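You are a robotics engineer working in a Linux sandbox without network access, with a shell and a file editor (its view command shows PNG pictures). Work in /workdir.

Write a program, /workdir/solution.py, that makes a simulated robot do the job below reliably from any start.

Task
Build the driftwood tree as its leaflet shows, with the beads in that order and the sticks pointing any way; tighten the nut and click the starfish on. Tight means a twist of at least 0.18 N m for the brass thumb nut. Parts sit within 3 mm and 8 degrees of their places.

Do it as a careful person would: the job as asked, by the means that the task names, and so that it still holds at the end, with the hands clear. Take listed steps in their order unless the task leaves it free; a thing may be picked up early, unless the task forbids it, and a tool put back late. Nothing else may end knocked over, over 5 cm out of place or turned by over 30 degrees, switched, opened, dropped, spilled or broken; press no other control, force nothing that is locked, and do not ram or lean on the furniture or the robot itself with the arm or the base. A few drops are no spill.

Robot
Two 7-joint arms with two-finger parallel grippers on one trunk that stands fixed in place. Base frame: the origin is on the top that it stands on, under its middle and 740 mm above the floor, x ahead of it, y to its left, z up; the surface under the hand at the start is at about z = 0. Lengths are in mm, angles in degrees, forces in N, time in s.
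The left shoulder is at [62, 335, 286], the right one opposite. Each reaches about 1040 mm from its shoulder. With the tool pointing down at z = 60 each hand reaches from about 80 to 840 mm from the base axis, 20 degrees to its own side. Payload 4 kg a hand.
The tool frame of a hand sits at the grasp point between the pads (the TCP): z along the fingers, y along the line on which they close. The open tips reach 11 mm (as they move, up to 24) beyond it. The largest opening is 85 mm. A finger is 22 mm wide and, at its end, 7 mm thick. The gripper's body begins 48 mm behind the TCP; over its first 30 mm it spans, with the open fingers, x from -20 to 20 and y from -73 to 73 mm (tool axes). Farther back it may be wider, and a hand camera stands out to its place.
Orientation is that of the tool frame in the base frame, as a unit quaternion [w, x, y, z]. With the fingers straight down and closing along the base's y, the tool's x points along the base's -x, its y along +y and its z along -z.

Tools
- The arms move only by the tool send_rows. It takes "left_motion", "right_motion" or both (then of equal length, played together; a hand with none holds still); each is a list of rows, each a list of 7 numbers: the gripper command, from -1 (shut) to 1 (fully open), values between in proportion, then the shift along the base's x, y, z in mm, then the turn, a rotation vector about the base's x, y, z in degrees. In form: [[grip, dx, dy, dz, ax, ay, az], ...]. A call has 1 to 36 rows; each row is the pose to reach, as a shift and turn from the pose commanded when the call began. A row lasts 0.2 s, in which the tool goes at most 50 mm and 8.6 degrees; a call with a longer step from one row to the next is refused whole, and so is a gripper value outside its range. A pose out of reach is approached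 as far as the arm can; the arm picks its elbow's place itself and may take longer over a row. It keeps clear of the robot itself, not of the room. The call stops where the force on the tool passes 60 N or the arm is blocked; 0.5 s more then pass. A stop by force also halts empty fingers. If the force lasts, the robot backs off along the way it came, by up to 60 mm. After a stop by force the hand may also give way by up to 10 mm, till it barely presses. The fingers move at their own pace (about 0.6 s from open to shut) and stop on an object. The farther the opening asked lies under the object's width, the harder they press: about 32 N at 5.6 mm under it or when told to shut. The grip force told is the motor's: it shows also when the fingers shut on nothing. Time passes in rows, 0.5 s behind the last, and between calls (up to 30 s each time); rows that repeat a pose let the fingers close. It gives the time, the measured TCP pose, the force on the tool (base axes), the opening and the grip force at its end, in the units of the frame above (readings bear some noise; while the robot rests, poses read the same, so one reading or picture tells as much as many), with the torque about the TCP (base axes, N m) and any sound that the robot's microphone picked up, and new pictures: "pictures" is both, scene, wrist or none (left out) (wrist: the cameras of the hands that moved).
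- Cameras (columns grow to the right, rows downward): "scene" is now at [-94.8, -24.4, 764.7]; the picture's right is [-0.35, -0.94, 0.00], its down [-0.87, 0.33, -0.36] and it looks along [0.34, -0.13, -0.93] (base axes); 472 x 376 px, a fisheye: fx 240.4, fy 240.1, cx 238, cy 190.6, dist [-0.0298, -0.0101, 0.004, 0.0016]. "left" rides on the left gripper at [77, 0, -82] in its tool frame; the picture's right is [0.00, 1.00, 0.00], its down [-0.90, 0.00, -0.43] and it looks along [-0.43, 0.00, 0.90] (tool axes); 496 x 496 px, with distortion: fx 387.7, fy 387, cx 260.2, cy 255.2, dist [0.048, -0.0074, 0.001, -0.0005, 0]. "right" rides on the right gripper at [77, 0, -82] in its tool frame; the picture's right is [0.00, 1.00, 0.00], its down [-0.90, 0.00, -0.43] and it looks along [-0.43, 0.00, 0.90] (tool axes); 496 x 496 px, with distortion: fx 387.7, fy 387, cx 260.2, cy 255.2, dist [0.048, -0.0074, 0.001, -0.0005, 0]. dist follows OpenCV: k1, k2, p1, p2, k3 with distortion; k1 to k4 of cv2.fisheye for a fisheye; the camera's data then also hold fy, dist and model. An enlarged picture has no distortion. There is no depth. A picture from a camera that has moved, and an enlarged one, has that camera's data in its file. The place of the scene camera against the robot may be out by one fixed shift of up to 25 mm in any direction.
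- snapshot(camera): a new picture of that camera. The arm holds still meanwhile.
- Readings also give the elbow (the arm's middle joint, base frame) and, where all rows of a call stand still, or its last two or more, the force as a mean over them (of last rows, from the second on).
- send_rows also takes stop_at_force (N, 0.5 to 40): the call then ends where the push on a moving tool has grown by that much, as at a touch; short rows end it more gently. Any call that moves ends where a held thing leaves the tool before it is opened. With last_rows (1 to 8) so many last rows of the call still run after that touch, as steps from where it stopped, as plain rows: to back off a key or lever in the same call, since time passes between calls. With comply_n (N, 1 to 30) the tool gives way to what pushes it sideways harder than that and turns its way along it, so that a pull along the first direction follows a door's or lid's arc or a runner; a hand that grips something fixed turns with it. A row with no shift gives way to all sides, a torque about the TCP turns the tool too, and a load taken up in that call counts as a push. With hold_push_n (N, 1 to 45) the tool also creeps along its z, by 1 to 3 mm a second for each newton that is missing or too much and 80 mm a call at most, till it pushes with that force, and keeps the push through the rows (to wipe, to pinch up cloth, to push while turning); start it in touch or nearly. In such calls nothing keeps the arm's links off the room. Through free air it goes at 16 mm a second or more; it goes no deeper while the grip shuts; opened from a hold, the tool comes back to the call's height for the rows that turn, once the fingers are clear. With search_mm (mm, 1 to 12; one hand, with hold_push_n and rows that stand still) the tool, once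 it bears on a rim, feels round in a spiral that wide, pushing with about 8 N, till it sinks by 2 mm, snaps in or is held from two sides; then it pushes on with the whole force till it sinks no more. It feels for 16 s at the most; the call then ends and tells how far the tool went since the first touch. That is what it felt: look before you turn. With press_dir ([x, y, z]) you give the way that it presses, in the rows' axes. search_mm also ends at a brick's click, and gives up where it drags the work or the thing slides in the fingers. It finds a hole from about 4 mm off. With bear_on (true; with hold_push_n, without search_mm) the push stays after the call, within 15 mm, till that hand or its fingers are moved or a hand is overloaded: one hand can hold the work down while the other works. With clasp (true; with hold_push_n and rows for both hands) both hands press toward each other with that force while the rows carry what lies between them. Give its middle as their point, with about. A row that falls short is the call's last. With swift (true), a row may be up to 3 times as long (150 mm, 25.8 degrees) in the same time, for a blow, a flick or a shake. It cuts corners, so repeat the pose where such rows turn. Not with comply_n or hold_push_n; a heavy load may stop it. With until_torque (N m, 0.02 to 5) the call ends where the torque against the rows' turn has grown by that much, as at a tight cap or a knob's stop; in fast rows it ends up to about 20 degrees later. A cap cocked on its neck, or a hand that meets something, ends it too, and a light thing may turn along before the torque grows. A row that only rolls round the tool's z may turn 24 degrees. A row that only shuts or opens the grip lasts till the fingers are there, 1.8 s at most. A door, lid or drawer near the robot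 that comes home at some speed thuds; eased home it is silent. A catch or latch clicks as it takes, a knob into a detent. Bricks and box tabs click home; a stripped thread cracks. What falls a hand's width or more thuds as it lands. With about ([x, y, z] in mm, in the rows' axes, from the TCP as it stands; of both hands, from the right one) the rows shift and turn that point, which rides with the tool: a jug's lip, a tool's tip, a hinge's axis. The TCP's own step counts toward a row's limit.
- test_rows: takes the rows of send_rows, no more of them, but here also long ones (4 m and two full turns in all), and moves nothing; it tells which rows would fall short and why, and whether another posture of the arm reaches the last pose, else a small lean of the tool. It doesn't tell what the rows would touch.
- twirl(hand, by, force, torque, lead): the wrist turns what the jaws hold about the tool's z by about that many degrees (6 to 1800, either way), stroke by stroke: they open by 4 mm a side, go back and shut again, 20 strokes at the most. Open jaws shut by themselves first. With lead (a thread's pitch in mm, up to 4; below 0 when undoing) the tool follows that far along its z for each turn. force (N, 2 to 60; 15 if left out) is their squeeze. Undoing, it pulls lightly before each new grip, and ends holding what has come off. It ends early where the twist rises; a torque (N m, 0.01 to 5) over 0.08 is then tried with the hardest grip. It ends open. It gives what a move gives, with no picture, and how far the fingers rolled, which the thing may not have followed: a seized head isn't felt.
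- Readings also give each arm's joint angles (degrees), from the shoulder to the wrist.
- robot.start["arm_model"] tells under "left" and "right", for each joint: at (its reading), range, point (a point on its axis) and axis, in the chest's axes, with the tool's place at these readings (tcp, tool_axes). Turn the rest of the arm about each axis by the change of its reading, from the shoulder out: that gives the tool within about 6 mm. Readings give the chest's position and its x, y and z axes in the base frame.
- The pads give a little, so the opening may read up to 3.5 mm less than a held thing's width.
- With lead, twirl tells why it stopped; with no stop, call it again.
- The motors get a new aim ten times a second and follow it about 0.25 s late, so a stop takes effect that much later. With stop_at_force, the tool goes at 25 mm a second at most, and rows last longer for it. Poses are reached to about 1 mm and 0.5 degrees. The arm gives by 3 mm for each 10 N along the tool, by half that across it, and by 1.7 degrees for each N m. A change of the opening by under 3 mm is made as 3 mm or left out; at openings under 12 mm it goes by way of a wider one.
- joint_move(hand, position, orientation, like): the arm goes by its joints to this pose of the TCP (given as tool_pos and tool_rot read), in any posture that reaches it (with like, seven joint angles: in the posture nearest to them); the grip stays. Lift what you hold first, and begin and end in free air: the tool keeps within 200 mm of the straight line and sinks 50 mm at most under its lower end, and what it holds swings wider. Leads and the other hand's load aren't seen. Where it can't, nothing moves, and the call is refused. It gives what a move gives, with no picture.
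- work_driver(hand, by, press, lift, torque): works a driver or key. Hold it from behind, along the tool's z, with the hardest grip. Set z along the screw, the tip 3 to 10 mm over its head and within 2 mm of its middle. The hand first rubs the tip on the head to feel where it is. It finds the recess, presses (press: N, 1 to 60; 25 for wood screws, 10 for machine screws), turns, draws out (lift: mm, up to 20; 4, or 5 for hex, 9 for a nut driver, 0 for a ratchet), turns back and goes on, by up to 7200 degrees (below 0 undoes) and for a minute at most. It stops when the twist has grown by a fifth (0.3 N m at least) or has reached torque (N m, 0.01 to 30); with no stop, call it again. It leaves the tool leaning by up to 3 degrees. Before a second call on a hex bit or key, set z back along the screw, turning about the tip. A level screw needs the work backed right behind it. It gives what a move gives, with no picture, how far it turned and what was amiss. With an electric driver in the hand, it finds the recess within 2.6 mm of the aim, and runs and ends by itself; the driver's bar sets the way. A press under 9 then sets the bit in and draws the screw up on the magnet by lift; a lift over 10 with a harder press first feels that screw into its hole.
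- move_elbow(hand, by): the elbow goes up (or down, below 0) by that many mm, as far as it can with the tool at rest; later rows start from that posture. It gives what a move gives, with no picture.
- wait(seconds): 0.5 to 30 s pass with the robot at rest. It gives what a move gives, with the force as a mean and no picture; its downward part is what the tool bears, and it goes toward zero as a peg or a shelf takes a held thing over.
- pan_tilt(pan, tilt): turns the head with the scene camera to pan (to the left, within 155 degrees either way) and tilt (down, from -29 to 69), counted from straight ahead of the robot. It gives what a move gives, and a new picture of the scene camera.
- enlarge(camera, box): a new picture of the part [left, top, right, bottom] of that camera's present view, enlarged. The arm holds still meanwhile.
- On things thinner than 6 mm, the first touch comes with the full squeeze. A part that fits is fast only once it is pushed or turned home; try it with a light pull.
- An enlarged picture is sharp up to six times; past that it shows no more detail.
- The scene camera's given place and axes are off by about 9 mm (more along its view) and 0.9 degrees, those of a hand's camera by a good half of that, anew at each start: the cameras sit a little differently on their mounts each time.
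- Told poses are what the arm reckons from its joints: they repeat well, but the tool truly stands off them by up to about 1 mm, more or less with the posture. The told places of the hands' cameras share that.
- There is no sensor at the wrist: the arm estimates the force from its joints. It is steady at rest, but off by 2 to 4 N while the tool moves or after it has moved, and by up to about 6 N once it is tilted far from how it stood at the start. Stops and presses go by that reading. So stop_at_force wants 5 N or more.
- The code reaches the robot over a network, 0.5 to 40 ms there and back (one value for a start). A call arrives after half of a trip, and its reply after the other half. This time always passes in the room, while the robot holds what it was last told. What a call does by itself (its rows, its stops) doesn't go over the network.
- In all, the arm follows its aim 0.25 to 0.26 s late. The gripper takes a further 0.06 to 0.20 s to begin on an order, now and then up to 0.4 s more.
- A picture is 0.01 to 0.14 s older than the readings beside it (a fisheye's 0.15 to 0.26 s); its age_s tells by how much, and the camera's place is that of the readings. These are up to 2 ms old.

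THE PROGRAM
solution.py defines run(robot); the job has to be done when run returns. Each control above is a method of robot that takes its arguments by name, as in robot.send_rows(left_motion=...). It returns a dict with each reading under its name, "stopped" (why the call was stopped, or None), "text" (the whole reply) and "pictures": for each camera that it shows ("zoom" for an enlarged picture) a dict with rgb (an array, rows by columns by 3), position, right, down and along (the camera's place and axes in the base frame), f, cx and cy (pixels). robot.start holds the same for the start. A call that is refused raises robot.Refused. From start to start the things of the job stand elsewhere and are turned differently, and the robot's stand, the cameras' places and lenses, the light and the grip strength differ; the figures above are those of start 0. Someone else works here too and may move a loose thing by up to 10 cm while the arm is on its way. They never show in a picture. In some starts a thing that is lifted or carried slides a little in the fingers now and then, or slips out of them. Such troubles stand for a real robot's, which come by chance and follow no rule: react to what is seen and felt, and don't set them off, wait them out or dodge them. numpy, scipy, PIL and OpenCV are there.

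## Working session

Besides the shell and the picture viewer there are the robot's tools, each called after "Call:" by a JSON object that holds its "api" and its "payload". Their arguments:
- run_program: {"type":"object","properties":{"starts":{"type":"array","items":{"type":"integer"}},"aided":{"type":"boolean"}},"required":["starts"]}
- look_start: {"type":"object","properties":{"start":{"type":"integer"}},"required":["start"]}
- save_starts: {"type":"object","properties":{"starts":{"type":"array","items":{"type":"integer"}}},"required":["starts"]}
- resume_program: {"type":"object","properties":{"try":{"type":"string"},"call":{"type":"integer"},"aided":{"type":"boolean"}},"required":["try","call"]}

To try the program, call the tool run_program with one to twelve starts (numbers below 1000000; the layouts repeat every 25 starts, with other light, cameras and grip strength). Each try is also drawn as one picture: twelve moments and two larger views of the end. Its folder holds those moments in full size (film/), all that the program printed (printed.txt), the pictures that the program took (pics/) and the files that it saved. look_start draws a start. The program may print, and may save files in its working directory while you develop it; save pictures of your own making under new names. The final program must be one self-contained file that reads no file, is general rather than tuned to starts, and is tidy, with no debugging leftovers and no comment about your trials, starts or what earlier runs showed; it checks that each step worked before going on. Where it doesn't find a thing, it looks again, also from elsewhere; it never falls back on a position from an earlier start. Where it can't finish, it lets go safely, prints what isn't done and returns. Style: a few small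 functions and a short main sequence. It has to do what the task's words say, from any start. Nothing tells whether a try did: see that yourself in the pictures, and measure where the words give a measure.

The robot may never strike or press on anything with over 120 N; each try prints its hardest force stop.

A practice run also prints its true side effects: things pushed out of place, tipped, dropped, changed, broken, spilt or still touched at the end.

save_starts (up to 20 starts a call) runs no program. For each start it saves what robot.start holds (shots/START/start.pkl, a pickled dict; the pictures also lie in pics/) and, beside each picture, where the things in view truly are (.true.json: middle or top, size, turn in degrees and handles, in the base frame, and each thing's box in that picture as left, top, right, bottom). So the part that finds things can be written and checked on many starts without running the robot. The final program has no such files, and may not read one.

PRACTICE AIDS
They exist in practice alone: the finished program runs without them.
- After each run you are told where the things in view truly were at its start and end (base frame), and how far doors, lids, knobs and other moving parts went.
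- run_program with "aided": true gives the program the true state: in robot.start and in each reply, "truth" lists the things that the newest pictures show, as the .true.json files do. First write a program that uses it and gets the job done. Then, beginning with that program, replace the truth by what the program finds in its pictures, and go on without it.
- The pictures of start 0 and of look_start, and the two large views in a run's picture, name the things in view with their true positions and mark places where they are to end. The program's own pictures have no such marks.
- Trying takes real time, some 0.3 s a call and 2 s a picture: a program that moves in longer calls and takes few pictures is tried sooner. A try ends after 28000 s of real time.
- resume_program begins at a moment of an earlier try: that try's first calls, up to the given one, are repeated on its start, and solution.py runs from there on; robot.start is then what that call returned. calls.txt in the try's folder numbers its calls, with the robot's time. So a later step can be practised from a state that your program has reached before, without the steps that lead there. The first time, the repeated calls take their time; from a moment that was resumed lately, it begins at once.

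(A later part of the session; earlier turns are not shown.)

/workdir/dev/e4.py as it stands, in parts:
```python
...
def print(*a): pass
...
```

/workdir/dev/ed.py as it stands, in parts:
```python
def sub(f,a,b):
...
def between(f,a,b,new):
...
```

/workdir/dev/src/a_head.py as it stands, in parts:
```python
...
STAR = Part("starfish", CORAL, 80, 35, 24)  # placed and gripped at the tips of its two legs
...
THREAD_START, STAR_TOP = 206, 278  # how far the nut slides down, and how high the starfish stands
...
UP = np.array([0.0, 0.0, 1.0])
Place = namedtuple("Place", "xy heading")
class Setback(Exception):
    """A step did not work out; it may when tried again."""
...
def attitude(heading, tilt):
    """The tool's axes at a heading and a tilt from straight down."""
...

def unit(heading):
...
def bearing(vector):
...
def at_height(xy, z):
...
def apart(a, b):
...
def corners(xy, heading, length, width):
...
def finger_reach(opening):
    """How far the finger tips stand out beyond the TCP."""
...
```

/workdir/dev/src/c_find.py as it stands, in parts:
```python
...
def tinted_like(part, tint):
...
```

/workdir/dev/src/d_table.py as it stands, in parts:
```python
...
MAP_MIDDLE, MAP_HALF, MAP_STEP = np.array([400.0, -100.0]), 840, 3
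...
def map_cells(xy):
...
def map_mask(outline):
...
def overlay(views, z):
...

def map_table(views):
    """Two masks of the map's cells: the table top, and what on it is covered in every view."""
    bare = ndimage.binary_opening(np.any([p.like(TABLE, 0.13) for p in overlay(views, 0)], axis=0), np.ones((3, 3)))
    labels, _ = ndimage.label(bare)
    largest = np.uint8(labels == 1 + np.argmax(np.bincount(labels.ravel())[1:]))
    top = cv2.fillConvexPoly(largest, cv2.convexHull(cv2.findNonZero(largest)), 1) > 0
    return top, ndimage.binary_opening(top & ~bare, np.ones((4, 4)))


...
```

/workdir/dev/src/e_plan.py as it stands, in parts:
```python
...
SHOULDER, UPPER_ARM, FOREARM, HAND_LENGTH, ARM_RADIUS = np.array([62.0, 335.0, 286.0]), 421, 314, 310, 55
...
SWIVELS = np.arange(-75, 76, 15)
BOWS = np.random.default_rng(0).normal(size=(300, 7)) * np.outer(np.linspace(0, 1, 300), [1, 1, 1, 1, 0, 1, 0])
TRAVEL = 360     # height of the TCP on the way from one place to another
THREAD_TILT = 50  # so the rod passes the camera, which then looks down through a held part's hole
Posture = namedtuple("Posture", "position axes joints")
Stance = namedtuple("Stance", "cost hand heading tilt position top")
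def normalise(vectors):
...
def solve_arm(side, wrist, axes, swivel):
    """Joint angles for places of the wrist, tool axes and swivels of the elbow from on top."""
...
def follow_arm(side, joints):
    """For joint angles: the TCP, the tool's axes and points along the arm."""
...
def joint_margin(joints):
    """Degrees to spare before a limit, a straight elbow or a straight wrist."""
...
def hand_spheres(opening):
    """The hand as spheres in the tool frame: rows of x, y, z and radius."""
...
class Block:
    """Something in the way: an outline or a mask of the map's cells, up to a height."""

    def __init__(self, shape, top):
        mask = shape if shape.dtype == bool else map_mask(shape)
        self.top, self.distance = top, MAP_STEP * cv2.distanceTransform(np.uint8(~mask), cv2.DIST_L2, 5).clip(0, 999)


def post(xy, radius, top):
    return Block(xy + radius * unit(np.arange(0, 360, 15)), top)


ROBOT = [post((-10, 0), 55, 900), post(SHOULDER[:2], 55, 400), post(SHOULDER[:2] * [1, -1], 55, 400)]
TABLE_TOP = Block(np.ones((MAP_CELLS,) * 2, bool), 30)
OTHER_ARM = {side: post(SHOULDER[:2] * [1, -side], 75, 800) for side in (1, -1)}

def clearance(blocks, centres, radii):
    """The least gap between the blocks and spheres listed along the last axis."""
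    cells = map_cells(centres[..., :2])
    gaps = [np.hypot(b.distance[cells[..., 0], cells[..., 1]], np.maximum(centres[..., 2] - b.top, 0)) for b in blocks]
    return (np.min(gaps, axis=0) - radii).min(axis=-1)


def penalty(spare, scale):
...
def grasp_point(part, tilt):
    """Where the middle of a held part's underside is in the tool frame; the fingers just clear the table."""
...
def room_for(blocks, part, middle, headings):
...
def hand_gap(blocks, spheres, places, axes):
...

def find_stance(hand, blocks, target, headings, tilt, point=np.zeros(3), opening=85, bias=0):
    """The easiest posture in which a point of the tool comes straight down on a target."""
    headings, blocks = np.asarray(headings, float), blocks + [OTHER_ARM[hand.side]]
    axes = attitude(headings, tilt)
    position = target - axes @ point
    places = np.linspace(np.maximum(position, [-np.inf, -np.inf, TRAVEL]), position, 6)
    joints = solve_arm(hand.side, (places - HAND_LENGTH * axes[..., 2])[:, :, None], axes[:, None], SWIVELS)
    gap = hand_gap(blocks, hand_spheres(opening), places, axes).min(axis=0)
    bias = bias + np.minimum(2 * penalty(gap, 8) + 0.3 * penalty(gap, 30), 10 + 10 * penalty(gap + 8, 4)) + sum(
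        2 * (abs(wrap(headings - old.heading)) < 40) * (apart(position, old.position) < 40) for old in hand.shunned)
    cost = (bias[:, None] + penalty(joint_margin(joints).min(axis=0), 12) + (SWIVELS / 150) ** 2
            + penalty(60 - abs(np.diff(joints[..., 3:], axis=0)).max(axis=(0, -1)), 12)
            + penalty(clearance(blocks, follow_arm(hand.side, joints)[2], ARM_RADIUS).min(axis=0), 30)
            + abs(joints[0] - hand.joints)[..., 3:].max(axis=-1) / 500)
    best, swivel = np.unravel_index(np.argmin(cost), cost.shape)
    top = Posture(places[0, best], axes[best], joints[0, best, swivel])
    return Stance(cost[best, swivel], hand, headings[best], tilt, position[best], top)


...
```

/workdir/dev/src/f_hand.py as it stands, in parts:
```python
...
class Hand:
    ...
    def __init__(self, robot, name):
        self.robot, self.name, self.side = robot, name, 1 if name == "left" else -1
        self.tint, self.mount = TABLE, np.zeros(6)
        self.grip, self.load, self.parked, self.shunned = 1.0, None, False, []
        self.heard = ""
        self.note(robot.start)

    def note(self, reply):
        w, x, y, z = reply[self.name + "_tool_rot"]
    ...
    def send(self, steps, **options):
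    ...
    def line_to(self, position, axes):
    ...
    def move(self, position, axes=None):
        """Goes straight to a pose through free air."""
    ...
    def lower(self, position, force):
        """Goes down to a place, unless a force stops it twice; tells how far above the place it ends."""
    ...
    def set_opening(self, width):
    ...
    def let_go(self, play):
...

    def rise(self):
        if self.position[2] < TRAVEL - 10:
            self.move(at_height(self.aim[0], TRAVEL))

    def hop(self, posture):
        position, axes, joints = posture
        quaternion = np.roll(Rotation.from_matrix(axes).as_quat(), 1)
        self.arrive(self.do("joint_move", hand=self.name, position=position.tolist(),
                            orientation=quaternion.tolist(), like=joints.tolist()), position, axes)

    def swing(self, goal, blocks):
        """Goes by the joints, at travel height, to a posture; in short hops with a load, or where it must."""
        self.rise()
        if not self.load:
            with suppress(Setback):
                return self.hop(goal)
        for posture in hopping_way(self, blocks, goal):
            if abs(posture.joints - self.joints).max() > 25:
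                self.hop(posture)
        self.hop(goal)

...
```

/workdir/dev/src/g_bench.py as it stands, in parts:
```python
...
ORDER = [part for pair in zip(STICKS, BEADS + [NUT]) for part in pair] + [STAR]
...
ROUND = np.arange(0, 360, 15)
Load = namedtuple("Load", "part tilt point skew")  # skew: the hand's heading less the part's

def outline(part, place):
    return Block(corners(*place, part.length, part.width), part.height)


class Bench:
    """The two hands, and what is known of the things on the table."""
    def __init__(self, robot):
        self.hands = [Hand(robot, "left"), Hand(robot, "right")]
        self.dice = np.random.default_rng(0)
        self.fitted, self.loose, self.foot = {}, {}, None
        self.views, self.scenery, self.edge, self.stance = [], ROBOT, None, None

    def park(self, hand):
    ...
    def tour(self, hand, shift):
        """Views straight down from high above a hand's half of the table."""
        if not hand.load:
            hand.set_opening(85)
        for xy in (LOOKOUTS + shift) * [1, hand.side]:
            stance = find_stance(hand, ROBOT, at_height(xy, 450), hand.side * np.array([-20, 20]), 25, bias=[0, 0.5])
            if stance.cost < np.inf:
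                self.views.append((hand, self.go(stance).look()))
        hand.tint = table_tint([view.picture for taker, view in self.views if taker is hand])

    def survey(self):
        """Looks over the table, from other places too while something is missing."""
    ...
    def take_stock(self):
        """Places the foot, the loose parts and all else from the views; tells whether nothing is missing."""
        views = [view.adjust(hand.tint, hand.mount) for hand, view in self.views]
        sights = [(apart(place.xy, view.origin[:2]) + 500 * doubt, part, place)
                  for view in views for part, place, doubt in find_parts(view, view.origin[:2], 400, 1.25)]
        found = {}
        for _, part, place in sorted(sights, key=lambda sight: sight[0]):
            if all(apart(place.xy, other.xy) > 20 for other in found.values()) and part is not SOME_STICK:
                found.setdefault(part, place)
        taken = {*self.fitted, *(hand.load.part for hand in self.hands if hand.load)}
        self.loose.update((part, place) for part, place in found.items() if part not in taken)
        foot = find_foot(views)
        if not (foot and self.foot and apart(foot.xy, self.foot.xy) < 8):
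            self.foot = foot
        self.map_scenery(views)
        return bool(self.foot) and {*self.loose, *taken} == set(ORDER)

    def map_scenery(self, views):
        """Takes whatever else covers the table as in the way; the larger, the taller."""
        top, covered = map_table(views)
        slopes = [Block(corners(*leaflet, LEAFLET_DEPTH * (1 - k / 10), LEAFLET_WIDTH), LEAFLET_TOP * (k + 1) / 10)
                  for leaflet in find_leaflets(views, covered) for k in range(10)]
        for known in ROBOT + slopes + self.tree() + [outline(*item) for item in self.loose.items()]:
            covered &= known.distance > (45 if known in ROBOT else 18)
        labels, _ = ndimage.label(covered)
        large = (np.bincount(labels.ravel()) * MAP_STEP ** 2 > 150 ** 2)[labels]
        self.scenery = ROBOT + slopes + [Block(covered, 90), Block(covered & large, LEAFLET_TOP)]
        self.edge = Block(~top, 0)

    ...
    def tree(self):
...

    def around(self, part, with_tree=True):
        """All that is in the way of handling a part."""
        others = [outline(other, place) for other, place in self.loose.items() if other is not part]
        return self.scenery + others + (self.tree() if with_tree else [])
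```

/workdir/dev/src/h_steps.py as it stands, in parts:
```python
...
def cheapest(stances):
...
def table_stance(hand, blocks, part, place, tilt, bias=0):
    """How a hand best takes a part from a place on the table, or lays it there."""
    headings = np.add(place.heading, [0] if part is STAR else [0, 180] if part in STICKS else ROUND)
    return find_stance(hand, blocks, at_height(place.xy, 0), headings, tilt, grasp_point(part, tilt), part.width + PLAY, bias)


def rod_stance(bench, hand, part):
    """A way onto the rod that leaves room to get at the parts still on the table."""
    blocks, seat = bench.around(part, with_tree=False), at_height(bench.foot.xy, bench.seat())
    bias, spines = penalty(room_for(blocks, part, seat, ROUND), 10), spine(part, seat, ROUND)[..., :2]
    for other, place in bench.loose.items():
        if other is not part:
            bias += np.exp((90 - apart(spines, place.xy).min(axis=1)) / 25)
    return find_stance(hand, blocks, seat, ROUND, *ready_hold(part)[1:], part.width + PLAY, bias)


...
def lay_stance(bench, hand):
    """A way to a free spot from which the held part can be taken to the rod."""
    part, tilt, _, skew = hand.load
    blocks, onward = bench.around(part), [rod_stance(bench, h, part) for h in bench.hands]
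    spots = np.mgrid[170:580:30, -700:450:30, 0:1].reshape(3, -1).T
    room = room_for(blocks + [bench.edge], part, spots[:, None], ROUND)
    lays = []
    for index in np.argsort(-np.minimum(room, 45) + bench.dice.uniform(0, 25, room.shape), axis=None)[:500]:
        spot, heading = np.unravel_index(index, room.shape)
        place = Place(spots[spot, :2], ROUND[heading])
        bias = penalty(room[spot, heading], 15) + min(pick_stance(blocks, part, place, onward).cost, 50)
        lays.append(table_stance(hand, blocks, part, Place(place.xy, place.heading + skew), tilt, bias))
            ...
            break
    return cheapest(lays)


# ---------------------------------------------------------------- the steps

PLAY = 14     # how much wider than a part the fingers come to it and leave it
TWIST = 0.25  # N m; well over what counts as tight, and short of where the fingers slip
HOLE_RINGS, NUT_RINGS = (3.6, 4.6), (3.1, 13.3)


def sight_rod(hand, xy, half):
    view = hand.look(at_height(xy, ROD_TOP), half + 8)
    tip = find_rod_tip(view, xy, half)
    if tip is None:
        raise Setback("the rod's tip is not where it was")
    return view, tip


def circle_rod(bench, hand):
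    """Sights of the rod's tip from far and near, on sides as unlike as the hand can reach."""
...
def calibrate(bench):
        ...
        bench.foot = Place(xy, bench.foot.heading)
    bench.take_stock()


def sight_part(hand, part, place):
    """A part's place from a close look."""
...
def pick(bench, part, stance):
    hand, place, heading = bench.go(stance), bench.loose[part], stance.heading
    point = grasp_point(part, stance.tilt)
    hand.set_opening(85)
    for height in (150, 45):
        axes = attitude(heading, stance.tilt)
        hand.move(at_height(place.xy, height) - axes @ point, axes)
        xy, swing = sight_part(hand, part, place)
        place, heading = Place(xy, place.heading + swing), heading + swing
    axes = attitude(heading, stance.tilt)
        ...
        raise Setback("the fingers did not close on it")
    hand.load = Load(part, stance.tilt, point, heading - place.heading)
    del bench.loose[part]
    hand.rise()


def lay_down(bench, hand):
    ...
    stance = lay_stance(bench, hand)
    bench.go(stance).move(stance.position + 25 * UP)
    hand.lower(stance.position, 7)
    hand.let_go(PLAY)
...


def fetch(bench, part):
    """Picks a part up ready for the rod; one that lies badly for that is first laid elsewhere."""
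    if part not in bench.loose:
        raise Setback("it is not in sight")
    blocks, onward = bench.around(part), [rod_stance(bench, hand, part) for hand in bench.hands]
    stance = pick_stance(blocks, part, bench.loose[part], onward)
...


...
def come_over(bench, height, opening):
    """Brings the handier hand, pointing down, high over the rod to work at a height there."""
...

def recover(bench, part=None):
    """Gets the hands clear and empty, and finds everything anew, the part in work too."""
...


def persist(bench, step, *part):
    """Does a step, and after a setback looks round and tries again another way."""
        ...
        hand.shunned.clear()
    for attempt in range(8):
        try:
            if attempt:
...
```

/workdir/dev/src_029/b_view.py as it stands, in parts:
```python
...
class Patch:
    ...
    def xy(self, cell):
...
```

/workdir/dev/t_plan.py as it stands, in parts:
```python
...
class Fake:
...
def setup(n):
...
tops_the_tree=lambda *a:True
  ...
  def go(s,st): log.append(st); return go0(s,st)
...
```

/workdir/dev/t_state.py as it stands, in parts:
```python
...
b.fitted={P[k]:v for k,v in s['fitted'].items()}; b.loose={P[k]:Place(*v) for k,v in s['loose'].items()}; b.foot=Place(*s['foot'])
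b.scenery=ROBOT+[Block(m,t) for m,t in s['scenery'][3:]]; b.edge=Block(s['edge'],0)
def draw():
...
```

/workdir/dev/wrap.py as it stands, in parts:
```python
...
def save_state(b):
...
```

```bash
cd /workdir; rm -rf dev/src_033; cp -r dev/src dev/src_033; cat dev/ed.py; PYTHONPATH=dev python3 - <<'E'
from ed import *
# --- planner
sub(E,'''    """Something in the way: an outline or a mask of the map's cells, up to a height."""

    def __init__(self, shape, top):
        mask = shape if shape.dtype == bool else map_mask(shape)
        self.top, self.distance = top, MAP_STEP * cv2.distanceTransform(np.uint8(~mask), cv2.DIST_L2, 5).clip(0, 999)


def post(xy, radius, top):
    return Block(xy + radius * unit(np.arange(0, 360, 15)), top)


ROBOT = [post((-10, 0), 55, 900), post(SHOULDER[:2], 55, 400), post(SHOULDER[:2] * [1, -1], 55, 400)]
''','''    """Something in the way: an outline or a mask of the map's cells, between two heights."""

    def __init__(self, shape, top, bottom=-np.inf):
        mask = shape if shape.dtype == bool else map_mask(shape)
        self.distance = MAP_STEP * cv2.distanceTransform(np.uint8(~mask), cv2.DIST_L2, 5).clip(0, 999)
        self.top, self.bottom = top, bottom


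def post(xy, radius, *heights):
    return Block(xy + radius * unit(np.arange(0, 360, 15)), *heights)


ROBOT = [post((-10, 0), 55, 900)] + [
    post(SHOULDER[:2] * [1, side], *size) for side in (1, -1) for size in ((55, 400), (75, 350, 220))]
''')
sub(E,'''    cells = map_cells(centres[..., :2])
    gaps = [np.hypot(b.distance[cells[..., 0], cells[..., 1]], np.maximum(centres[..., 2] - b.top, 0)) for b in blocks]
''','''    cells, z = map_cells(centres[..., :2]), centres[..., 2]
    gaps = [np.hypot(b.distance[cells[..., 0], cells[..., 1]], z - z.clip(b.bottom, b.top)) for b in blocks]
''')
sub(E,'''TRAVEL = 360     # height of the TCP on the way from one place to another
''','''TRAVEL = 360      # height of the TCP on the way from one place to another
KNEE = 150        # on this last stretch down, the hand may come in at a slant
''')
between(E,'def find_stance(','    bias = bias +','''def find_stance(hand, blocks, target, headings, tilt, point=np.zeros(3), opening=85, bias=0, swerve=(0, 0)):
    """The easiest posture in which a point of the tool comes down on a target, from above or by a swerve."""
    headings, blocks = np.asarray(headings, float), blocks + [OTHER_ARM[hand.side]]
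    axes = attitude(headings, tilt)
    position = target - axes @ point
    places = np.linspace(np.maximum(position, [-np.inf, -np.inf, TRAVEL]), position, 7)
    places[..., :2] += np.minimum((places - position)[..., 2:] / KNEE, 1) * swerve
    joints = solve_arm(hand.side, (places - HAND_LENGTH * axes[..., 2])[:, :, None], axes[:, None], SWIVELS)
    gap = np.minimum(hand_gap(blocks, hand_spheres(85), places[:-1], axes).min(axis=0),
                     hand_gap(blocks, hand_spheres(opening), position, axes))
''')
# --- hand
sub(F,'''        self.heard = ""
        self.note(robot.start)
''','''        self.heard = ""
        self.note(robot.start)
        self.shaft = self.position[:2]  # where it last was at travel height
''')
sub(F,'''    def rise(self):
        if self.position[2] < TRAVEL - 10:
            self.move(at_height(self.aim[0], TRAVEL))
''','''    def rise(self):
        """Goes back up the way it came down, as far as the arm reaches."""
        if self.position[2] < TRAVEL - 10:
            steps = self.line_to(at_height(self.shaft, TRAVEL), self.aim[1])
            steps[:, :2] = steps[-1, :2] * np.minimum(steps[:, 2:3] / KNEE, 1)
            if self.send(steps)["stopped"]:
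                raise Setback(f"the {self.name} hand is caught")
''')
sub(F,'''like=joints.tolist()), position, axes)
''','''like=joints.tolist()), position, axes)
        self.shaft = position[:2]
''')
sub(F,'''        if not self.load:
            with suppress''','''        if not self.load and self.position[2] > TRAVEL - 40:
            with suppress''')
# --- bench
sub(G,'''    return find_stance(hand, blocks, at_height(place.xy, 0), headings, tilt, grasp_point(part, tilt), part.width + PLAY, bias)
''','''    way = hand, blocks, at_height(place.xy, 0), headings, tilt, grasp_point(part, tilt), part.width + PLAY
    away = place.xy - SHOULDER[:2] * [1, np.sign(place.xy[1])]
    stances = [find_stance(*way, bias)]
    if apart(away, 0) < 180:
        stances.append(find_stance(*way, bias + 0.5, swerve=200 * normalise(away) - away))
    return cheapest(stances)
''')
sub(G,'''        if not hand.load:
            hand.set_opening(85)
''','''        hand.set_opening(85)
''')
sub(G,'''        self.views, self.scenery, self.edge, self.stance = [], ROBOT, None, None
''','''        self.views, self.scenery, self.fixtures, self.edge = [], ROBOT, None, None
        self.stance, self.misses = None, 0
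''')
sub(G,'''        taken = {*self.fitted, *(hand.load.part for hand in self.hands if hand.load)}
        self.loose.update((part, place) for part, place in found.items() if part not in taken)
''','''        self.loose.update((part, place) for part, place in found.items() if part not in self.fitted)
''')
sub(G,'''        self.map_scenery(views)
        return bool(self.foot) and {*self.loose, *taken} == set(ORDER)
''','''        missing = [part for part in ORDER if part not in self.loose and part not in self.fitted]
        if missing and self.fixtures:
            stray = find_stray(views, missing[0], self.fixtures + self.tree() + self.outlines())
            if stray:
                self.loose[missing.pop(0)] = stray
        self.map_scenery(views)
        return bool(self.foot) and not missing
''')
sub(G,'''self.tree() + [outline(*item) for item in self.loose.items()]:''','''self.tree() + self.outlines():''')
sub(G,'''    def around(self, part, with_tree=True):
        """All that is in the way of handling a part."""
        others = [outline(other, place) for other, place in self.loose.items() if other is not part]
        return self.scenery + others + (self.tree() if with_tree else [])
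''','''    def outlines(self, but=None):
        return [Block(corners(*place, part.length, part.width), part.height)
                for part, place in self.loose.items() if part is not but]

    def around(self, part):
        """All that is in the way of handling a part."""
        return self.scenery + self.outlines(but=part) + self.tree()
''')
sub(G,'''def outline(part, place):
    return Block(corners(*place, part.length, part.width), part.height)


''','')
sub(G,'bench.around(part, with_tree=False)','bench.scenery + bench.outlines(but=part)')
open(G,'a').write('''

def nudge_stance(bench, part):
    """A way down beside a part from which the shut fingers push it to where it has room, and that push."""
    (xy, heading), blocks, tip = bench.loose[part], bench.around(part), finger_reach(0) * UP
    options = []
    for slant in np.arange(0, 360, 30):
        way, (along, across) = unit(heading + slant), abs(unit(slant)) + 1e-6
        edge = min(part.length / 2 / along, part.width / 2 / across)
        start, push = at_height(xy - (edge + 18) * way, 3), at_height(65 * way, 0)
        bias = along + min(penalty(room_for(blocks + [bench.edge], part, at_height(xy + 55 * way, 0), heading), 15), 8)
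        for hand in bench.hands:
            for tilt in (0, 25, THREAD_TILT):
                stance = find_stance(hand, blocks, start + tilt / 6 * UP, ROUND, tilt, tip, 0, bias)
                end = find_stance(hand, blocks, stance.position + push, [stance.heading], tilt, opening=0)
                options.append((stance._replace(cost=stance.cost + end.cost), push))
    return min(options, key=lambda option: option[0].cost)
''')
# --- stray finder
sub(D,'''def map_table(views):''','''def largest_area(mask):
    labels, _ = ndimage.label(mask)
    return labels == 1 + np.argmax(np.bincount(labels.ravel(), minlength=2)[1:])


def find_stray(views, part, known):
    """The place of something of a part's colour that is not known, such as that part on its edge."""
    patches = overlay(views, 15)
    alike = sum(tinted_like(part, p.tint) for p in patches) > np.maximum(0.6 * sum(p.seen for p in patches), 1)
    cells = patches[0].xy(np.argwhere(largest_area(alike & np.all([b.distance > 6 for b in known], axis=0))))
    if len(cells) * MAP_STEP ** 2 < part.length * part.width / 12:
        return None
    return Place(cells.mean(axis=0), bearing(np.linalg.eigh(np.cov(cells.T))[1][:, 1]))


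def map_table(views):''')
sub(D,'''    labels, _ = ndimage.label(bare)
    largest = np.uint8(labels == 1 + np.argmax(np.bincount(labels.ravel())[1:]))
''','''    largest = np.uint8(largest_area(bare))
''')
# --- steps
sub(H,'''    bench.take_stock()

''','''    bench.take_stock()
    bench.fixtures = bench.scenery + [bench.edge]

''')
sub(H,'''    point = grasp_point(part, stance.tilt)
    hand.set_opening(85)
    for height in (150, 45):
        axes = attitude(heading, stance.tilt)
        hand.move(at_height(place.xy, height) - axes @ point, axes)
''','''    point, swerve = grasp_point(part, stance.tilt), hand.shaft - stance.position[:2]
    hand.set_opening(85)
    for height in (KNEE, 45):
        axes = attitude(heading, stance.tilt)
        hand.move(at_height(place.xy + swerve * height / KNEE, height) - axes @ point, axes)
''')
sub(H,'''    hand.load = Load(part, stance.tilt, point, heading - place.heading)
''','''    hand.load, bench.misses = Load(part, stance.tilt, point, heading - place.heading), 0
''')
sub(H,'''    bench.go(stance).move(stance.position + 25 * UP)
''','''    bench.go(stance).move(stance.position + 30 * UP)
''')
sub(H,'''def fetch(bench, part):
    """Picks a part up ready for the rod; one that lies badly for that is first laid elsewhere."""
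    if part not in bench.loose:
        raise Setback("it is not in sight")
''','''def nudge(bench, part):
    """Sweeps the shut fingers through a part's place: high, to tip it flat, then low, to shift it."""
    stance, push = nudge_stance(bench, part)
    hand = bench.go(stance)
    hand.set_opening(0)
    for height in (17, 0):
        hand.move(stance.position + 45 * UP)
        if hand.lower(stance.position + height * UP, 8) < 3:
            hand.lower(hand.aim[0] + push, 8)
        hand.move(hand.aim[0] + 40 * UP)
    hand.rise()


def fetch(bench, part):
    """Picks a part up ready for the rod; one that lies badly for that is first laid elsewhere."""
    if part not in bench.loose:
        raise Setback("it is not in sight")
    bench.misses += 1
    if bench.misses > 2 and bench.misses % 2:
        nudge(bench, part)
        raise Setback("it cannot be gripped as it lies")
''')
between(H,'def recover(','def persist(','''def free_hands(bench):
    """Leaves both hands empty, at travel height."""
    for hand in bench.hands:
        if hand.load:
            lay_down(bench, hand)
        elif not hand.parked:
            hand.let_go(PLAY)
            hand.rise()


def recover(bench, part=None):
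    """Frees the hands and finds everything anew, the part in work too."""
    bench.fitted.pop(part, None)
    free_hands(bench)
    bench.loose.pop(part, None)
    bench.survey()
    if part is STAR or part and part not in bench.loose:
        if tops_the_tree(bench, come_over(bench, STAR_TOP, 85), part):
            bench.fitted[part] = bench.stance.heading
            bench.loose.pop(part, None)


''')
sub(H,'for attempt in range(8):\n        try:','for attempt in range(12):\n        try:')
open(Z,'w').write('''

def withdraw(bench):
    """Leaves the hands empty and out of the way."""
    free_hands(bench)
    for hand in bench.hands:
        bench.park(hand)


def run(robot):
    bench, to_do = Bench(robot), list(ORDER)
    try:
        persist(bench, Bench.survey)
        persist(bench, calibrate)
        while to_do:
            persist(bench, fit, to_do[0])
            del to_do[0]
    except Setback as setback:
        print(f"Stopped: {setback}. Not fitted:", ", ".join(part.name for part in to_do))
    try:
        persist(bench, withdraw)
    except Setback as setback:
        print(f"The hands are not parked: {setback}.")
    save_state(bench)
''')
E
grep -n "scenery'\]\[3:\]" dev/*.py dev/*.sh | cut -c1-60; cd dev; time python3 t_plan.py 8 19 12 14 1 23 10 17 16
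```

```text
def sub(f,a,b):
    s=open(f).read(); assert s.count(a)==1,(f,a,s.count(a)); open(f,'w').write(s.replace(a,b))
def between(f,a,b,new):
    s=open(f).read(); i=s.index(a); j=s.index(b,i) if b else len(s); open(f,'w').write(s[:i]+new+s[j:])
A,B,C,D,E,F,G,H,Z=['/workdir/dev/src/'+n+'.py' for n in 'a_head b_view c_find d_table e_plan f_hand g_bench h_steps z_run'.split()]
dev/t_state.py:9:b.scenery=ROBOT+[Block(m,t) for m,t in s['s
dev/x.sh:19:    b.scenery=ROBOT+[Block(m,t) for m,t in s['sc
8 r l r r r0:0/r0:1/r50:1/r50:1 l l0:inf**no arm finds** l l l l r r0:0/r0:1/l50:1/l-47:0 6s 204
19 r r l0:inf**no arm finds** r r0:1/r0:2/r50:1/r50:1 r r r l16:15/l16:1/l50:1/l50:1 r l l r 5s 187
12 r r r8:0/r8:4/r50:4/r50:4 r r r l r r50:18/r50:1/r50:1/r50:1 r l r r0:0/r0:2/r50:1/r-47:1 6s 223
14 r r r r l r r8:0/r8:1/r50:1/r50:1 r l l r l l25:13/l25:1/r50:1/r-47:0 5s 208
1 l r r r l r l l r25:1/r25:1/l50:1/l50:1 ? l r r0:0/r0:1/r50:1/r-47:0 5s 196
23 l l l l l l r25:0/r25:1/r50:1/r50:0 r r r l16:1/l16:1/r50:0/r50:0 l l16:0/l16:1/l50:1/l-47:1 6s 222
10 l r r r r r ? r r r r r25:1/r25:1/r0:1/r0:0 r25:1/r25:1/r50:1/r-47:0 7s 171
17 r r r r l8:0/l8:1/r50:1/r50:0 ? l ? l r r41:2/r41:1/r50:0/r50:0 r r0:0/r0:1/l50:1/l-47:0 6s 178
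16 r r r16:1/r16:2/r50:2/r50:2 l l l r0:0/r0:2/r50:1/r50:1 r l l l r l 5s 198Traceback (most recent call last):
  File "<stdin>", line 76, in <module>
  File "/workdir/dev/ed.py", line 2, in sub
    s=open(f).read(); assert s.count(a)==1,(f,a,s.count(a)); open(f,'w').write(s.replace(a,b))
                             ^^^^^^^^^^^^^
AssertionError: ('/workdir/dev/src/g_bench.py', '    return find_stance(hand, blocks, at_height(place.xy, 0), headings, tilt, grasp_point(part, tilt), part.width + PLAY, bias)\n', 0)

real	0m57.166s
user	0m55.975s
sys	0m1.003s
```

```bash
cd /workdir; grep -n "^def \|^# ---" dev/src/h_steps.py | head -12; PYTHONPATH=dev python3 - <<'E'
from ed import *
sub(H,'''    return find_stance(hand, blocks, at_height(place.xy, 0), headings, tilt, grasp_point(part, tilt), part.width + PLAY, bias)
''','''    way = hand, blocks, at_height(place.xy, 0), headings, tilt, grasp_point(part, tilt), part.width + PLAY
    away = place.xy - SHOULDER[:2] * [1, np.sign(place.xy[1])]
    stances = [find_stance(*way, bias)]
    if apart(away, 0) < 180:
        stances.append(find_stance(*way, bias + 0.5, swerve=200 * normalise(away) - away))
    return cheapest(stances)
''')
sub(G,'''        if not hand.load:
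            hand.set_opening(85)
''','''        hand.set_opening(85)
''')
sub(G,'''        self.views, self.scenery, self.edge, self.stance = [], ROBOT, None, None
''','''        self.views, self.scenery, self.fixtures, self.edge = [], ROBOT, None, None
        self.stance, self.misses = None, 0
''')
sub(G,'''        taken = {*self.fitted, *(hand.load.part for hand in self.hands if hand.load)}
        self.loose.update((part, place) for part, place in found.items() if part not in taken)
''','''        self.loose.update((part, place) for part, place in found.items() if part not in self.fitted)
''')
sub(G,'''        self.map_scenery(views)
        return bool(self.foot) and {*self.loose, *taken} == set(ORDER)
''','''        missing = [part for part in ORDER if part not in self.loose and part not in self.fitted]
        if missing and self.fixtures:
            stray = find_stray(views, missing[0], self.fixtures + self.tree() + self.outlines())
            if stray:
                self.loose[missing.pop(0)] = stray
        self.map_scenery(views)
        return bool(self.foot) and not missing
''')
sub(G,'''self.tree() + [outline(*item) for item in self.loose.items()]:''','''self.tree() + self.outlines():''')
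sub(G,'''    def around(self, part, with_tree=True):
        """All that is in the way of handling a part."""
        others = [outline(other, place) for other, place in self.loose.items() if other is not part]
        return self.scenery + others + (self.tree() if with_tree else [])
''','''    def outlines(self, but=None):
        return [Block(corners(*place, part.length, part.width), part.height)
                for part, place in self.loose.items() if part is not but]

    def around(self, part):
        """All that is in the way of handling a part."""
        return self.scenery + self.outlines(but=part) + self.tree()
''')
sub(G,'''def outline(part, place):
    return Block(corners(*place, part.length, part.width), part.height)


''','')
sub(H,'bench.around(part, with_tree=False)','bench.scenery + bench.outlines(but=part)')
sub(H,'''    return cheapest(lays)
''','''    return cheapest(lays)


def nudge_stance(bench, part):
    """A way down beside a part from which the shut fingers push it to where it has room, and that push."""
    (xy, heading), blocks, tip = bench.loose[part], bench.around(part), finger_reach(0) * UP
    options = []
    for slant in np.arange(0, 360, 30):
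        way, (along, across) = unit(heading + slant), abs(unit(slant)) + 1e-6
        edge = min(part.length / 2 / along, part.width / 2 / across)
        start, push = at_height(xy - (edge + 18) * way, 3), at_height(65 * way, 0)
        bias = along + min(penalty(room_for(blocks + [bench.edge], part, at_height(xy + 55 * way, 0), heading), 15), 8)
        for hand in bench.hands:
            for tilt in (0, 25, THREAD_TILT):
                stance = find_stance(hand, blocks, start + tilt / 6 * UP, ROUND, tilt, tip, 0, bias)
                end = find_stance(hand, blocks, stance.position + push, [stance.heading], tilt, opening=0)
                options.append((stance._replace(cost=stance.cost + end.cost), push))
    return min(options, key=lambda option: option[0].cost)
''')
# --- stray finder
sub(D,'''def map_table(views):''','''def largest_area(mask):
    labels, _ = ndimage.label(mask)
    return labels == 1 + np.argmax(np.bincount(labels.ravel(), minlength=2)[1:])


def find_stray(views, part, known):
    """The place of something of a part's colour that is not known, such as that part on its edge."""
    patches = overlay(views, 15)
    alike = sum(tinted_like(part, p.tint) for p in patches) > np.maximum(0.6 * sum(p.seen for p in patches), 1)
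    cells = patches[0].xy(np.argwhere(largest_area(alike & np.all([b.distance > 6 for b in known], axis=0))))
    if len(cells) * MAP_STEP ** 2 < part.length * part.width / 12:
        return None
    return Place(cells.mean(axis=0), bearing(np.linalg.eigh(np.cov(cells.T))[1][:, 1]))


def map_table(views):''')
sub(D,'''    labels, _ = ndimage.label(bare)
    largest = np.uint8(labels == 1 + np.argmax(np.bincount(labels.ravel())[1:]))
''','''    largest = np.uint8(largest_area(bare))
''')
# --- steps
sub(H,'''    bench.take_stock()

''','''    bench.take_stock()
    bench.fixtures = bench.scenery + [bench.edge]

''')
sub(H,'''    point = grasp_point(part, stance.tilt)
    hand.set_opening(85)
    for height in (150, 45):
        axes = attitude(heading, stance.tilt)
        hand.move(at_height(place.xy, height) - axes @ point, axes)
''','''    point, swerve = grasp_point(part, stance.tilt), hand.shaft - stance.position[:2]
    hand.set_opening(85)
    for height in (KNEE, 45):
        axes = attitude(heading, stance.tilt)
        hand.move(at_height(place.xy + swerve * height / KNEE, height) - axes @ point, axes)
''')
sub(H,'''    hand.load = Load(part, stance.tilt, point, heading - place.heading)
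''','''    hand.load, bench.misses = Load(part, stance.tilt, point, heading - place.heading), 0
''')
sub(H,'''    bench.go(stance).move(stance.position + 25 * UP)
''','''    bench.go(stance)
    if apart(hand.shaft, stance.position[:2]) > 1:
        hand.move(at_height(hand.shaft, stance.position[2] + KNEE))
    hand.move(stance.position + 25 * UP)
''')
sub(H,'''def fetch(bench, part):
    """Picks a part up ready for the rod; one that lies badly for that is first laid elsewhere."""
    if part not in bench.loose:
        raise Setback("it is not in sight")
''','''def nudge(bench, part):
    """Sweeps the shut fingers through a part's place: high, to tip it flat, then low, to shift it."""
    stance, push = nudge_stance(bench, part)
    hand = bench.go(stance)
    hand.set_opening(0)
    for height in (17, 0):
        hand.move(stance.position + 45 * UP)
        if hand.lower(stance.position + height * UP, 8) < 3:
            hand.lower(hand.aim[0] + push, 8)
        hand.move(hand.aim[0] + 40 * UP)
    hand.rise()


def fetch(bench, part):
    """Picks a part up ready for the rod; one that lies badly for that is first laid elsewhere."""
    if part not in bench.loose:
        raise Setback("it is not in sight")
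    bench.misses += 1
    if bench.misses > 2 and bench.misses % 2:
        nudge(bench, part)
        raise Setback("it cannot be gripped as it lies")
''')
between(H,'def recover(','def persist(','''def free_hands(bench):
    """Leaves both hands empty, at travel height."""
    for hand in bench.hands:
        if hand.load:
            lay_down(bench, hand)
        elif not hand.parked:
            hand.let_go(PLAY)
            hand.rise()


def recover(bench, part=None):
    """Frees the hands and finds everything anew, the part in work too."""
    bench.fitted.pop(part, None)
    free_hands(bench)
    bench.loose.pop(part, None)
    bench.survey()
    if part is STAR or part and part not in bench.loose:
        if tops_the_tree(bench, come_over(bench, STAR_TOP, 85), part):
            bench.fitted[part] = bench.stance.heading
            bench.loose.pop(part, None)


''')
sub(H,'for attempt in range(8):\n        try:','for attempt in range(12):\n        try:')
open(Z,'w').write('''

def withdraw(bench):
    """Leaves the hands empty and out of the way."""
    free_hands(bench)
    for hand in bench.hands:
        bench.park(hand)


def run(robot):
    bench, to_do = Bench(robot), list(ORDER)
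    try:
        persist(bench, Bench.survey)
        persist(bench, calibrate)
        while to_do:
            persist(bench, fit, to_do[0])
            del to_do[0]
    except Setback as setback:
        print(f"Stopped: {setback}. Not fitted:", ", ".join(part.name for part in to_do))
    try:
        persist(bench, withdraw)
    except Setback as setback:
        print(f"The hands are not parked: {setback}.")
    save_state(bench)
''')
E
sed -i "s/\['scenery'\]\[3:\]/['scenery'][5:]/" dev/t_state.py dev/x.sh; cd dev; time python3 t_plan.py 8 19 12 14 1 23 10 17 16
```

```text
3:# ---------------------------------------------------------------- choosing a way
5:def cheapest(stances):
9:def ready_hold(part):
17:def table_stance(hand, blocks, part, place, tilt, bias=0):
23:def rod_stance(bench, hand, part):
33:def pick_stance(blocks, part, place, onward):
38:def lay_stance(bench, hand):
55:# ---------------------------------------------------------------- the steps
62:def sight_rod(hand, xy, half):
70:def circle_rod(bench, hand):
84:def fit_mount(sights, xy, doubt):
101:def calibrate(bench):
8 r l r r r0:0/r0:1/r50:1/r50:1 l l0:inf**no arm finds** l l l l r r0:0/r0:1/l50:1/l-47:0 5s 204
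19 r r r r r0:1/r0:2/r50:1/r50:1 r r r l r l l r 4s 186
12 r r r8:0/r8:4/r50:4/r50:4 r r r l r r41:4/r41:1/r50:1/r50:1 r l r r0:0/r0:2/r50:1/r-47:1 6s 223
14 r r r r l r r8:0/r8:1/r50:1/r50:1 r l l r l l25:13/l25:1/r50:1/r-47:0 5s 208
1 l r r r l r l l r25:1/r25:1/l50:1/l50:1 ? l r r0:0/r0:1/r50:1/r-47:0 5s 196
23 l l l l l l r25:0/r25:1/r50:1/r50:0 r r r l16:1/l16:1/r50:0/r50:0 l l16:0/l16:1/l50:1/l-47:1 6s 222
10 l r r r r r ? r r r r r25:1/r25:1/r0:1/r0:0 r25:1/r25:1/r50:1/r-47:0 9s 171
17 r r r r l8:0/l8:1/r50:1/r50:0 ? l ? l r r41:1/r41:1/r50:0/r50:0 r r0:0/r0:1/l50:1/l-47:0 6s 175
16 r r r16:1/r16:2/r50:2/r50:2 l l l r0:0/r0:2/r50:1/r50:1 r l l l r l 6s 198
real	0m57.652s
user	0m56.807s
sys	0m0.944s
```

```bash
cd /workdir/dev; cat > /tmp/t8.py <<'E'
import sys; sys.argv=['x']
exec(open('/workdir/dev/t_plan.py').read().split("if __name__")[0])
np.set_printoptions(precision=0,suppress=True,linewidth=200)
R,b=setup(8)
for p in ORDER[:6]: b.fitted[p]=-45; b.loose.pop(p,None)
part=ORDER[6]; pl=b.loose[part]; blocks=b.around(part); print(pl)
for hand in b.hands:
  for skew in (0,180):
    for tilt in (0,16,33,42,50):
      for sw in ((0,0),(40,0),(82,44)):
        axes=attitude(pl.heading+skew,tilt); pos=at_height(pl.xy,0)-axes@grasp_point(part,tilt)
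        places=np.linspace(at_height(pos,360),pos,7); places[:,:2]+=np.minimum((places-pos)[:,2:]/150,1)*sw
        joints=solve_arm(hand.side,(places-310*axes[:,2])[:,None],axes,SWIVELS)
        bl=blocks+[OTHER_ARM[hand.side]]
        gaps=[min(hand_gap([k],hand_spheres(85),places[:-1],axes).min(),hand_gap([k],hand_spheres(42),pos,axes)) for k in bl]
        jm=joint_margin(joints); i=jm.min(0).argmax()
        if jm.max(1).min()>-6: print(hand.name,skew,tilt,sw,'gap',np.argmin(gaps),round(min(gaps)),'jm',jm[:,i].round(),SWIVELS[i],'arm',clearance(bl,follow_arm(hand.side,joints)[2],55).min(0)[i].round())
E
python3 /tmp/t8.py
```

```text
Place(xy=array([ 156., -284.]), heading=-85.0)
left 0 0 (82, 44) gap 31 -30 jm [11. 23. 33. 42. 49. 50. 48.] 0 arm 15.0
left 0 16 (0, 0) gap 4 -19 jm [32. 40. 47. 53. 47. 42. 37.] -45 arm 91.0
left 0 16 (40, 0) gap 31 -19 jm [32. 40. 47. 53. 47. 42. 37.] -45 arm 101.0
left 0 16 (82, 44) gap 31 -19 jm [34. 43. 50. 50. 45. 41. 37.] -45 arm 97.0
left 0 33 (0, 0) gap 4 -13 jm [50. 43. 37. 33. 29. 27. 20.] -45 arm 74.0
left 0 33 (40, 0) gap 31 -11 jm [49. 42. 36. 31. 28. 26. 20.] -45 arm 82.0
left 0 33 (82, 44) gap 31 -11 jm [46. 39. 33. 28. 25. 26. 20.] -45 arm 82.0
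left 0 42 (0, 0) gap 4 -9 jm [45. 40. 33. 24. 16.  7. -2.] -75 arm 29.0
left 0 42 (40, 0) gap 31 -3 jm [48. 42. 35. 26. 17.  7. -2.] -75 arm 29.0
left 0 42 (82, 44) gap 31 -3 jm [49. 42. 36. 28. 17.  7. -2.] -75 arm 29.0
left 180 0 (82, 44) gap 31 -23 jm [10. 13. 15. 16. 14. 12.  9.] 15 arm -27.0
right 0 33 (0, 0) gap 4 -13 jm [15. 23. 15.  9.  4.  0. -1.] -15 arm -12.0
right 0 33 (40, 0) gap 4 4 jm [18. 25. 17. 11.  6.  1. -1.] -15 arm -12.0
right 0 33 (82, 44) gap 3 8 jm [20. 30. 26. 21. 13.  5. -1.] -15 arm -12.0
right 0 42 (0, 0) gap 4 -9 jm [20. 24. 17. 12.  8.  6.  6.] -75 arm -55.0
right 0 42 (40, 0) gap 4 11 jm [24. 26. 19. 14. 10.  7.  6.] -60 arm -55.0
right 0 42 (82, 44) gap 3 16 jm [23. 30. 29. 24. 17. 11.  6.] -60 arm -55.0
right 0 50 (0, 0) gap 4 -6 jm [17. 24. 19. 15. 12. 12. 13.] -45 arm -55.0
right 0 50 (40, 0) gap 3 18 jm [25. 26. 21. 17. 14. 12. 13.] -75 arm -55.0
right 0 50 (82, 44) gap 3 23 jm [22. 28. 31. 27. 22. 16. 13.] -75 arm -55.0
right 180 50 (0, 0) gap 3 -23 jm [-1.  5.  7.  1. -2. -3. -1.] -30 arm 92.0
right 180 50 (40, 0) gap 3 -20 jm [23. 16. 10.  5.  1. -1. -1.] 30 arm 92.0
right 180 50 (82, 44) gap 3 -20 jm [23. 16. 10.  5.  0. -2. -1.] 30 arm 92.0
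```

```bash
cd /workdir/dev; cat > /tmp/t8b.py <<'E'
exec(open('/tmp/t8.py').read().split("for hand in b.hands")[0])
hand=b.hands[1]
for tilt in (33,42,50):
  for sw in ((0,0),(40,0),(82,44)):
        axes=attitude(pl.heading,tilt); pos=at_height(pl.xy,0)-axes@grasp_point(part,tilt)
        places=np.linspace(at_height(pos,360),pos,7); places[:,:2]+=np.minimum((places-pos)[:,2:]/150,1)*sw
        joints=solve_arm(hand.side,(places-310*axes[:,2])[:,None],axes,SWIVELS)
        bl=blocks+[OTHER_ARM[hand.side]]
        print(tilt,sw,'jm',joint_margin(joints).min(0),'\n      arm',clearance(bl,follow_arm(hand.side,joints)[2],55).min(0), 'jump',abs(np.diff(joints[...,3:],axis=0)).max(axis=(0,-1)))
  print(joints[[0,3,6],8])
E
python3 /tmp/t8b.py
```

```text
Place(xy=array([ 156., -284.]), heading=-85.0)
33 (0, 0) jm [-1. -1. -1. -1. -1. -1. -5. -1. -1. -2. -4.] 
      arm [-55. -55. -55. -55. -12.  66.  92.  91.  91.  74.  58.] jump [ 15.  17.  18.  16.  15. 348. 354.  15.  14.  13.  13.]
33 (40, 0) jm [-1. -1. -1. -1. -1. -1. -3. -3. -1. -4. -8.] 
      arm [-55. -55. -55. -55. -12.  66.  92.  92.  91.  74.  58.] jump [ 15.  17.  19.  18.  14. 347. 352. 356.  13.  12.  12.]
33 (82, 44) jm [ -1.  -1.  -1.  -1.  -1.  -1.  -3.  -3.  -1.  -6. -12.] 
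      arm [-55. -55. -55. -55. -12.  66.  92.  91.  91.  74.  58.] jump [ 15.  18.  21.  19.  17. 345. 348. 355.  17.  15.  13.]
[[ -11.   30. -104.  104.   27.  117.  176.]
 [   4.   39.  -82.  124.   37.   91.  165.]
 [  33.   58.  -56.  146.   60.   60.  127.]]
42 (0, 0) jm [ 6.  6.  6.  6.  6. -3. -5.  2. -1. -4. -6.] 
      arm [-55. -55. -55. -55. -32.  50.  70.  77.  58.  39.  22.] jump [ 12.  13.  12.  12.  13. 354. 356.  11.  10.  11.  11.]
42 (40, 0) jm [  6.   6.   6.   6.   6.  -2.  -4.  -4.  -3.  -8. -11.] 
      arm [-55. -55. -55. -55. -32.  50.  72.  77.  58.  39.  22.] jump [ 12.  13.  13.  11.  12. 353. 353.  11.  10.  10.  10.]
42 (82, 44) jm [  6.   6.   6.   6.   6.  -1.  -3.  -4.  -5. -11. -16.] 
      arm [-55. -55. -55. -55. -32.  50.  72.  77.  58.  39.  22.] jump [ 13.  14.  15.  13.  14. 351. 353. 356.  12.  11.   9.]
[[  2.  32. -94. 104.  27. 122. 171.]
 [ 15.  43. -74. 121.  37.  97. 161.]
 [ 38.  63. -52. 139.  54.  66. 131.]]
50 (0, 0) jm [12. 12. 12. 12. 11. -4. -5. -0. -3. -6. -7.] 
      arm [-55. -55. -55. -55. -38.  39.  59.  58.  38.  21. -14.] jump [ 10.  10.  10.  11.  12. 356. 357.  11.  10.   9.  10.]
50 (40, 0) jm [ 12.  12.  12.  12.  12.  -3.  -3.  -1.  -6. -10. -13.] 
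      arm [-55. -55. -55. -55. -36.  40.  62.  58.  38.  21. -14.] jump [ 10.  11.  10.  11.  11. 356. 356.  10.   9.   8.   9.]
50 (82, 44) jm [ 13.  13.  13.  13.  13.  -2.  -2.  -4.  -9. -14. -19.] 
      arm [-55. -55. -55. -55. -36.  40.  62.  58.  38.  21. -14.] jump [ 11.  12.  12.  10.  12. 354. 353. 356.  11.  10.   8.]
[[ 11.  35. -86. 103.  26. 126. 167.]
 [ 23.  48. -67. 118.  36. 102. 159.]
 [ 42.  68. -49. 132.  49.  72. 134.]]
```

```bash
cd /workdir; PYTHONPATH=dev python3 - <<'E'
from ed import *
sub(E,"post(SHOULDER[:2] * [1, -side], 75, 800)","post(SHOULDER[:2] * [1, -side], 75, 800, 220)")
import pickle
s=pickle.load(open('/workdir/shots/0/start.pkl','rb')); m=s['arm_model']['right']
print(m.keys() if isinstance(m,dict) else type(m)); print([j['range'] for j in m['joints']] if 'joints' in m else m)
E
cd dev; (python3 t_plan.py 0 1 2 3 4 5 6 7 8 & python3 t_plan.py 9 10 11 12 13 14 15 16 & python3 t_plan.py 17 18 19 20 21 22 23 24; wait) | sort -n | cut -c1-170; nproc
```

```text
dict_keys(['at', 'range', 'point', 'axis', 'slides', 'tcp', 'tool_axes'])
{'at': [21.54, 31.11, 56.19, 82.93, -25.85, 79.57, -144.61], 'range': [[-175.0, 175.0], [-126.0, 126.0], [-175.0, 175.0], [2.0, 145.0], [-175.0, 175.0], [-117.0, 117.0], [-175.0, 175.0]], 'point': [[60.0, -330.0, -128.3], [62.0, -335.0, 0.0], [165.4, -301.0, 180.2], [269.4, -256.2, 357.6], [439.4, -370.0, 317.3], [524.5, -430.2, 298.3], [524.7, -430.3, 130.8]], 'axis': [[0.0, 0.0, 1.0], [-0.3671, 0.9302, 0.0], [-0.4805, -0.1897, -0.8562], [0.4574, 0.7788, -0.4292], [-0.8017, 0.57, 0.1799], [0.5794, 0.815, -0.0004], [-0.0007, 0.001, 1.0]], 'slides': [False, False, False, False, False, False, False], 'tcp': [524.8, -430.4, -11.2], 'tool_axes': [[-1.0, 0.0003, -0.0007], [0.0003, 1.0, -0.001], [0.0007, -0.001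, -1.0]]}
0 l r l33:1/l33:1/l50:1/l50:1 r r0:1/r0:1/l50:1/l50:0 l l l r r l r r0:0/r0:1/r50:1/r-47:0 10s 221
1 l r r r l r l l r25:1/r25:1/l50:1/l50:1 ? l r r0:0/r0:1/r50:1/r-47:0 7s 196
2 l8:0/l8:3/l50:3/l50:2 r r r l25:1/l25:2/l50:1/l50:1 r l0:1/l0:1/r50:1/r50:1 r l r r8:0/r8:1/r50:1/r50:0 r l 12s 231
3 l l r r r l r0:0/r0:2/r50:1/r50:1 r r0:0/r0:1/r50:1/r50:0 l r0:2/r0:1/l50:1/l50:0 l r0:1/r0:1/r50:1/r-47:0 13s 230
4 l r l8:0/l8:5/l50:4/l50:4 l r8:1/r8:3/r50:3/r50:3 l16:1/l16:1/r50:1/r50:0 r r l l l16:1/l16:1/l50:1/l50:0 l l 18s 226
5 l r r0:1/r0:3/r50:3/r50:3 l r r r r r l r33:1/r33:2/l50:1/l50:1 r l8:0/l8:1/r50:1/r-47:0 11s 219
6 l l r l r0:1/r0:2/r50:2/r50:2 r r r r0:0/r0:1/r50:1/r50:1 r r r l0:1/l0:1/l50:1/l-47:0 7s 217
7 l r r r l l l8:1/l8:2/r50:1/r50:1 r r16:0/r16:1/r50:1/r50:1 r l25:1/l25:2/r50:1/r50:0 r r8:0/r8:1/r50:1/r-47:0 7s 238
8 r l r r r0:0/r0:1/r50:1/r50:1 l l33:2/l33:1/l50:1/l50:1 l l l l r r0:0/r0:1/r50:1/r-47:0 6s 233
9 l l r l l r r r l8:2/l8:3/r50:2/r50:2 l r33:3/r33:1/r50:1/r50:1 l25:2/l25:1/l0:0/l0:0 l25:0/l25:1/r50:1/r-47:0 16s 238
10 l r r r r r ? r r r r r25:1/r25:1/r0:1/r0:0 r25:1/r25:1/r50:1/r-47:0 11s 171
11 r25:2/r25:2/r50:2/r50:1 r r r r0:0/r0:1/r50:1/r50:1 r r0:1/r0:1/r50:1/r50:0 r l l r0:0/r0:1/l50:1/l50:0 r r 12s 225
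12 r r r8:0/r8:4/r50:4/r50:4 r r r l r r41:4/r41:1/r50:1/r50:1 r l r r0:0/r0:2/r50:1/r-47:1 10s 223
13 r0:1/r0:3/r50:2/r50:2 l l l l l r r l l l8:3/l8:1/l50:0/l50:0 l l 8s 195
14 r r r r l l r0:0/r0:1/r50:1/r50:1 r l l r l l25:13/l25:1/r50:1/r-47:0 8s 211
15 r l l r r8:1/r8:2/r50:1/r50:1 r r8:1/r8:1/r50:1/r50:1 l l r r r r25:1/r25:1/r50:1/r-47:0 9s 212
16 r r r16:1/r16:2/r50:2/r50:2 l l l r0:0/r0:2/r50:1/r50:1 r l l l r l 6s 198
17 r r r r l8:0/l8:1/r50:1/r50:0 ? l ? l r r41:1/r41:1/r50:0/r50:0 r r0:0/r0:1/l50:1/l-47:0 9s 175
18 r l l l r r r r l r l l l 5s 163
19 r r r r r0:1/r0:2/r50:1/r50:1 r r r l r l l r 7s 186
20 l r r r r0:0/r0:1/r50:0/r50:0 r r0:0/r0:1/r50:0/r50:0 r l l r l r0:0/r0:1/r50:1/r-47:0 9s 207
21 l r r50:1/r50:2/l50:2/l50:1 r r25:0/r25:2/l50:2/l50:1 r r r l0:0/l0:1/r50:1/r50:1 r r r r 10s 209
22 l r r r r16:1/r16:3/l50:2/l50:2 r l0:1/l0:2/l50:2/l50:1 r r33:1/r33:1/r50:1/r50:1 r l r r16:1/r16:1/l50:1/l-47:0 11s 239
23 l l l l l l r25:0/r25:1/r50:1/r50:0 r r r l16:1/l16:1/r50:0/r50:0 l l16:0/l16:1/l50:1/l-47:1 9s 222
24 l r l0:1/l0:3/l50:3/l50:2 l r8:1/r8:2/r50:1/r50:1 l l0:0/l0:2/r50:1/r50:1 r l l l l r 10s 228
2
```

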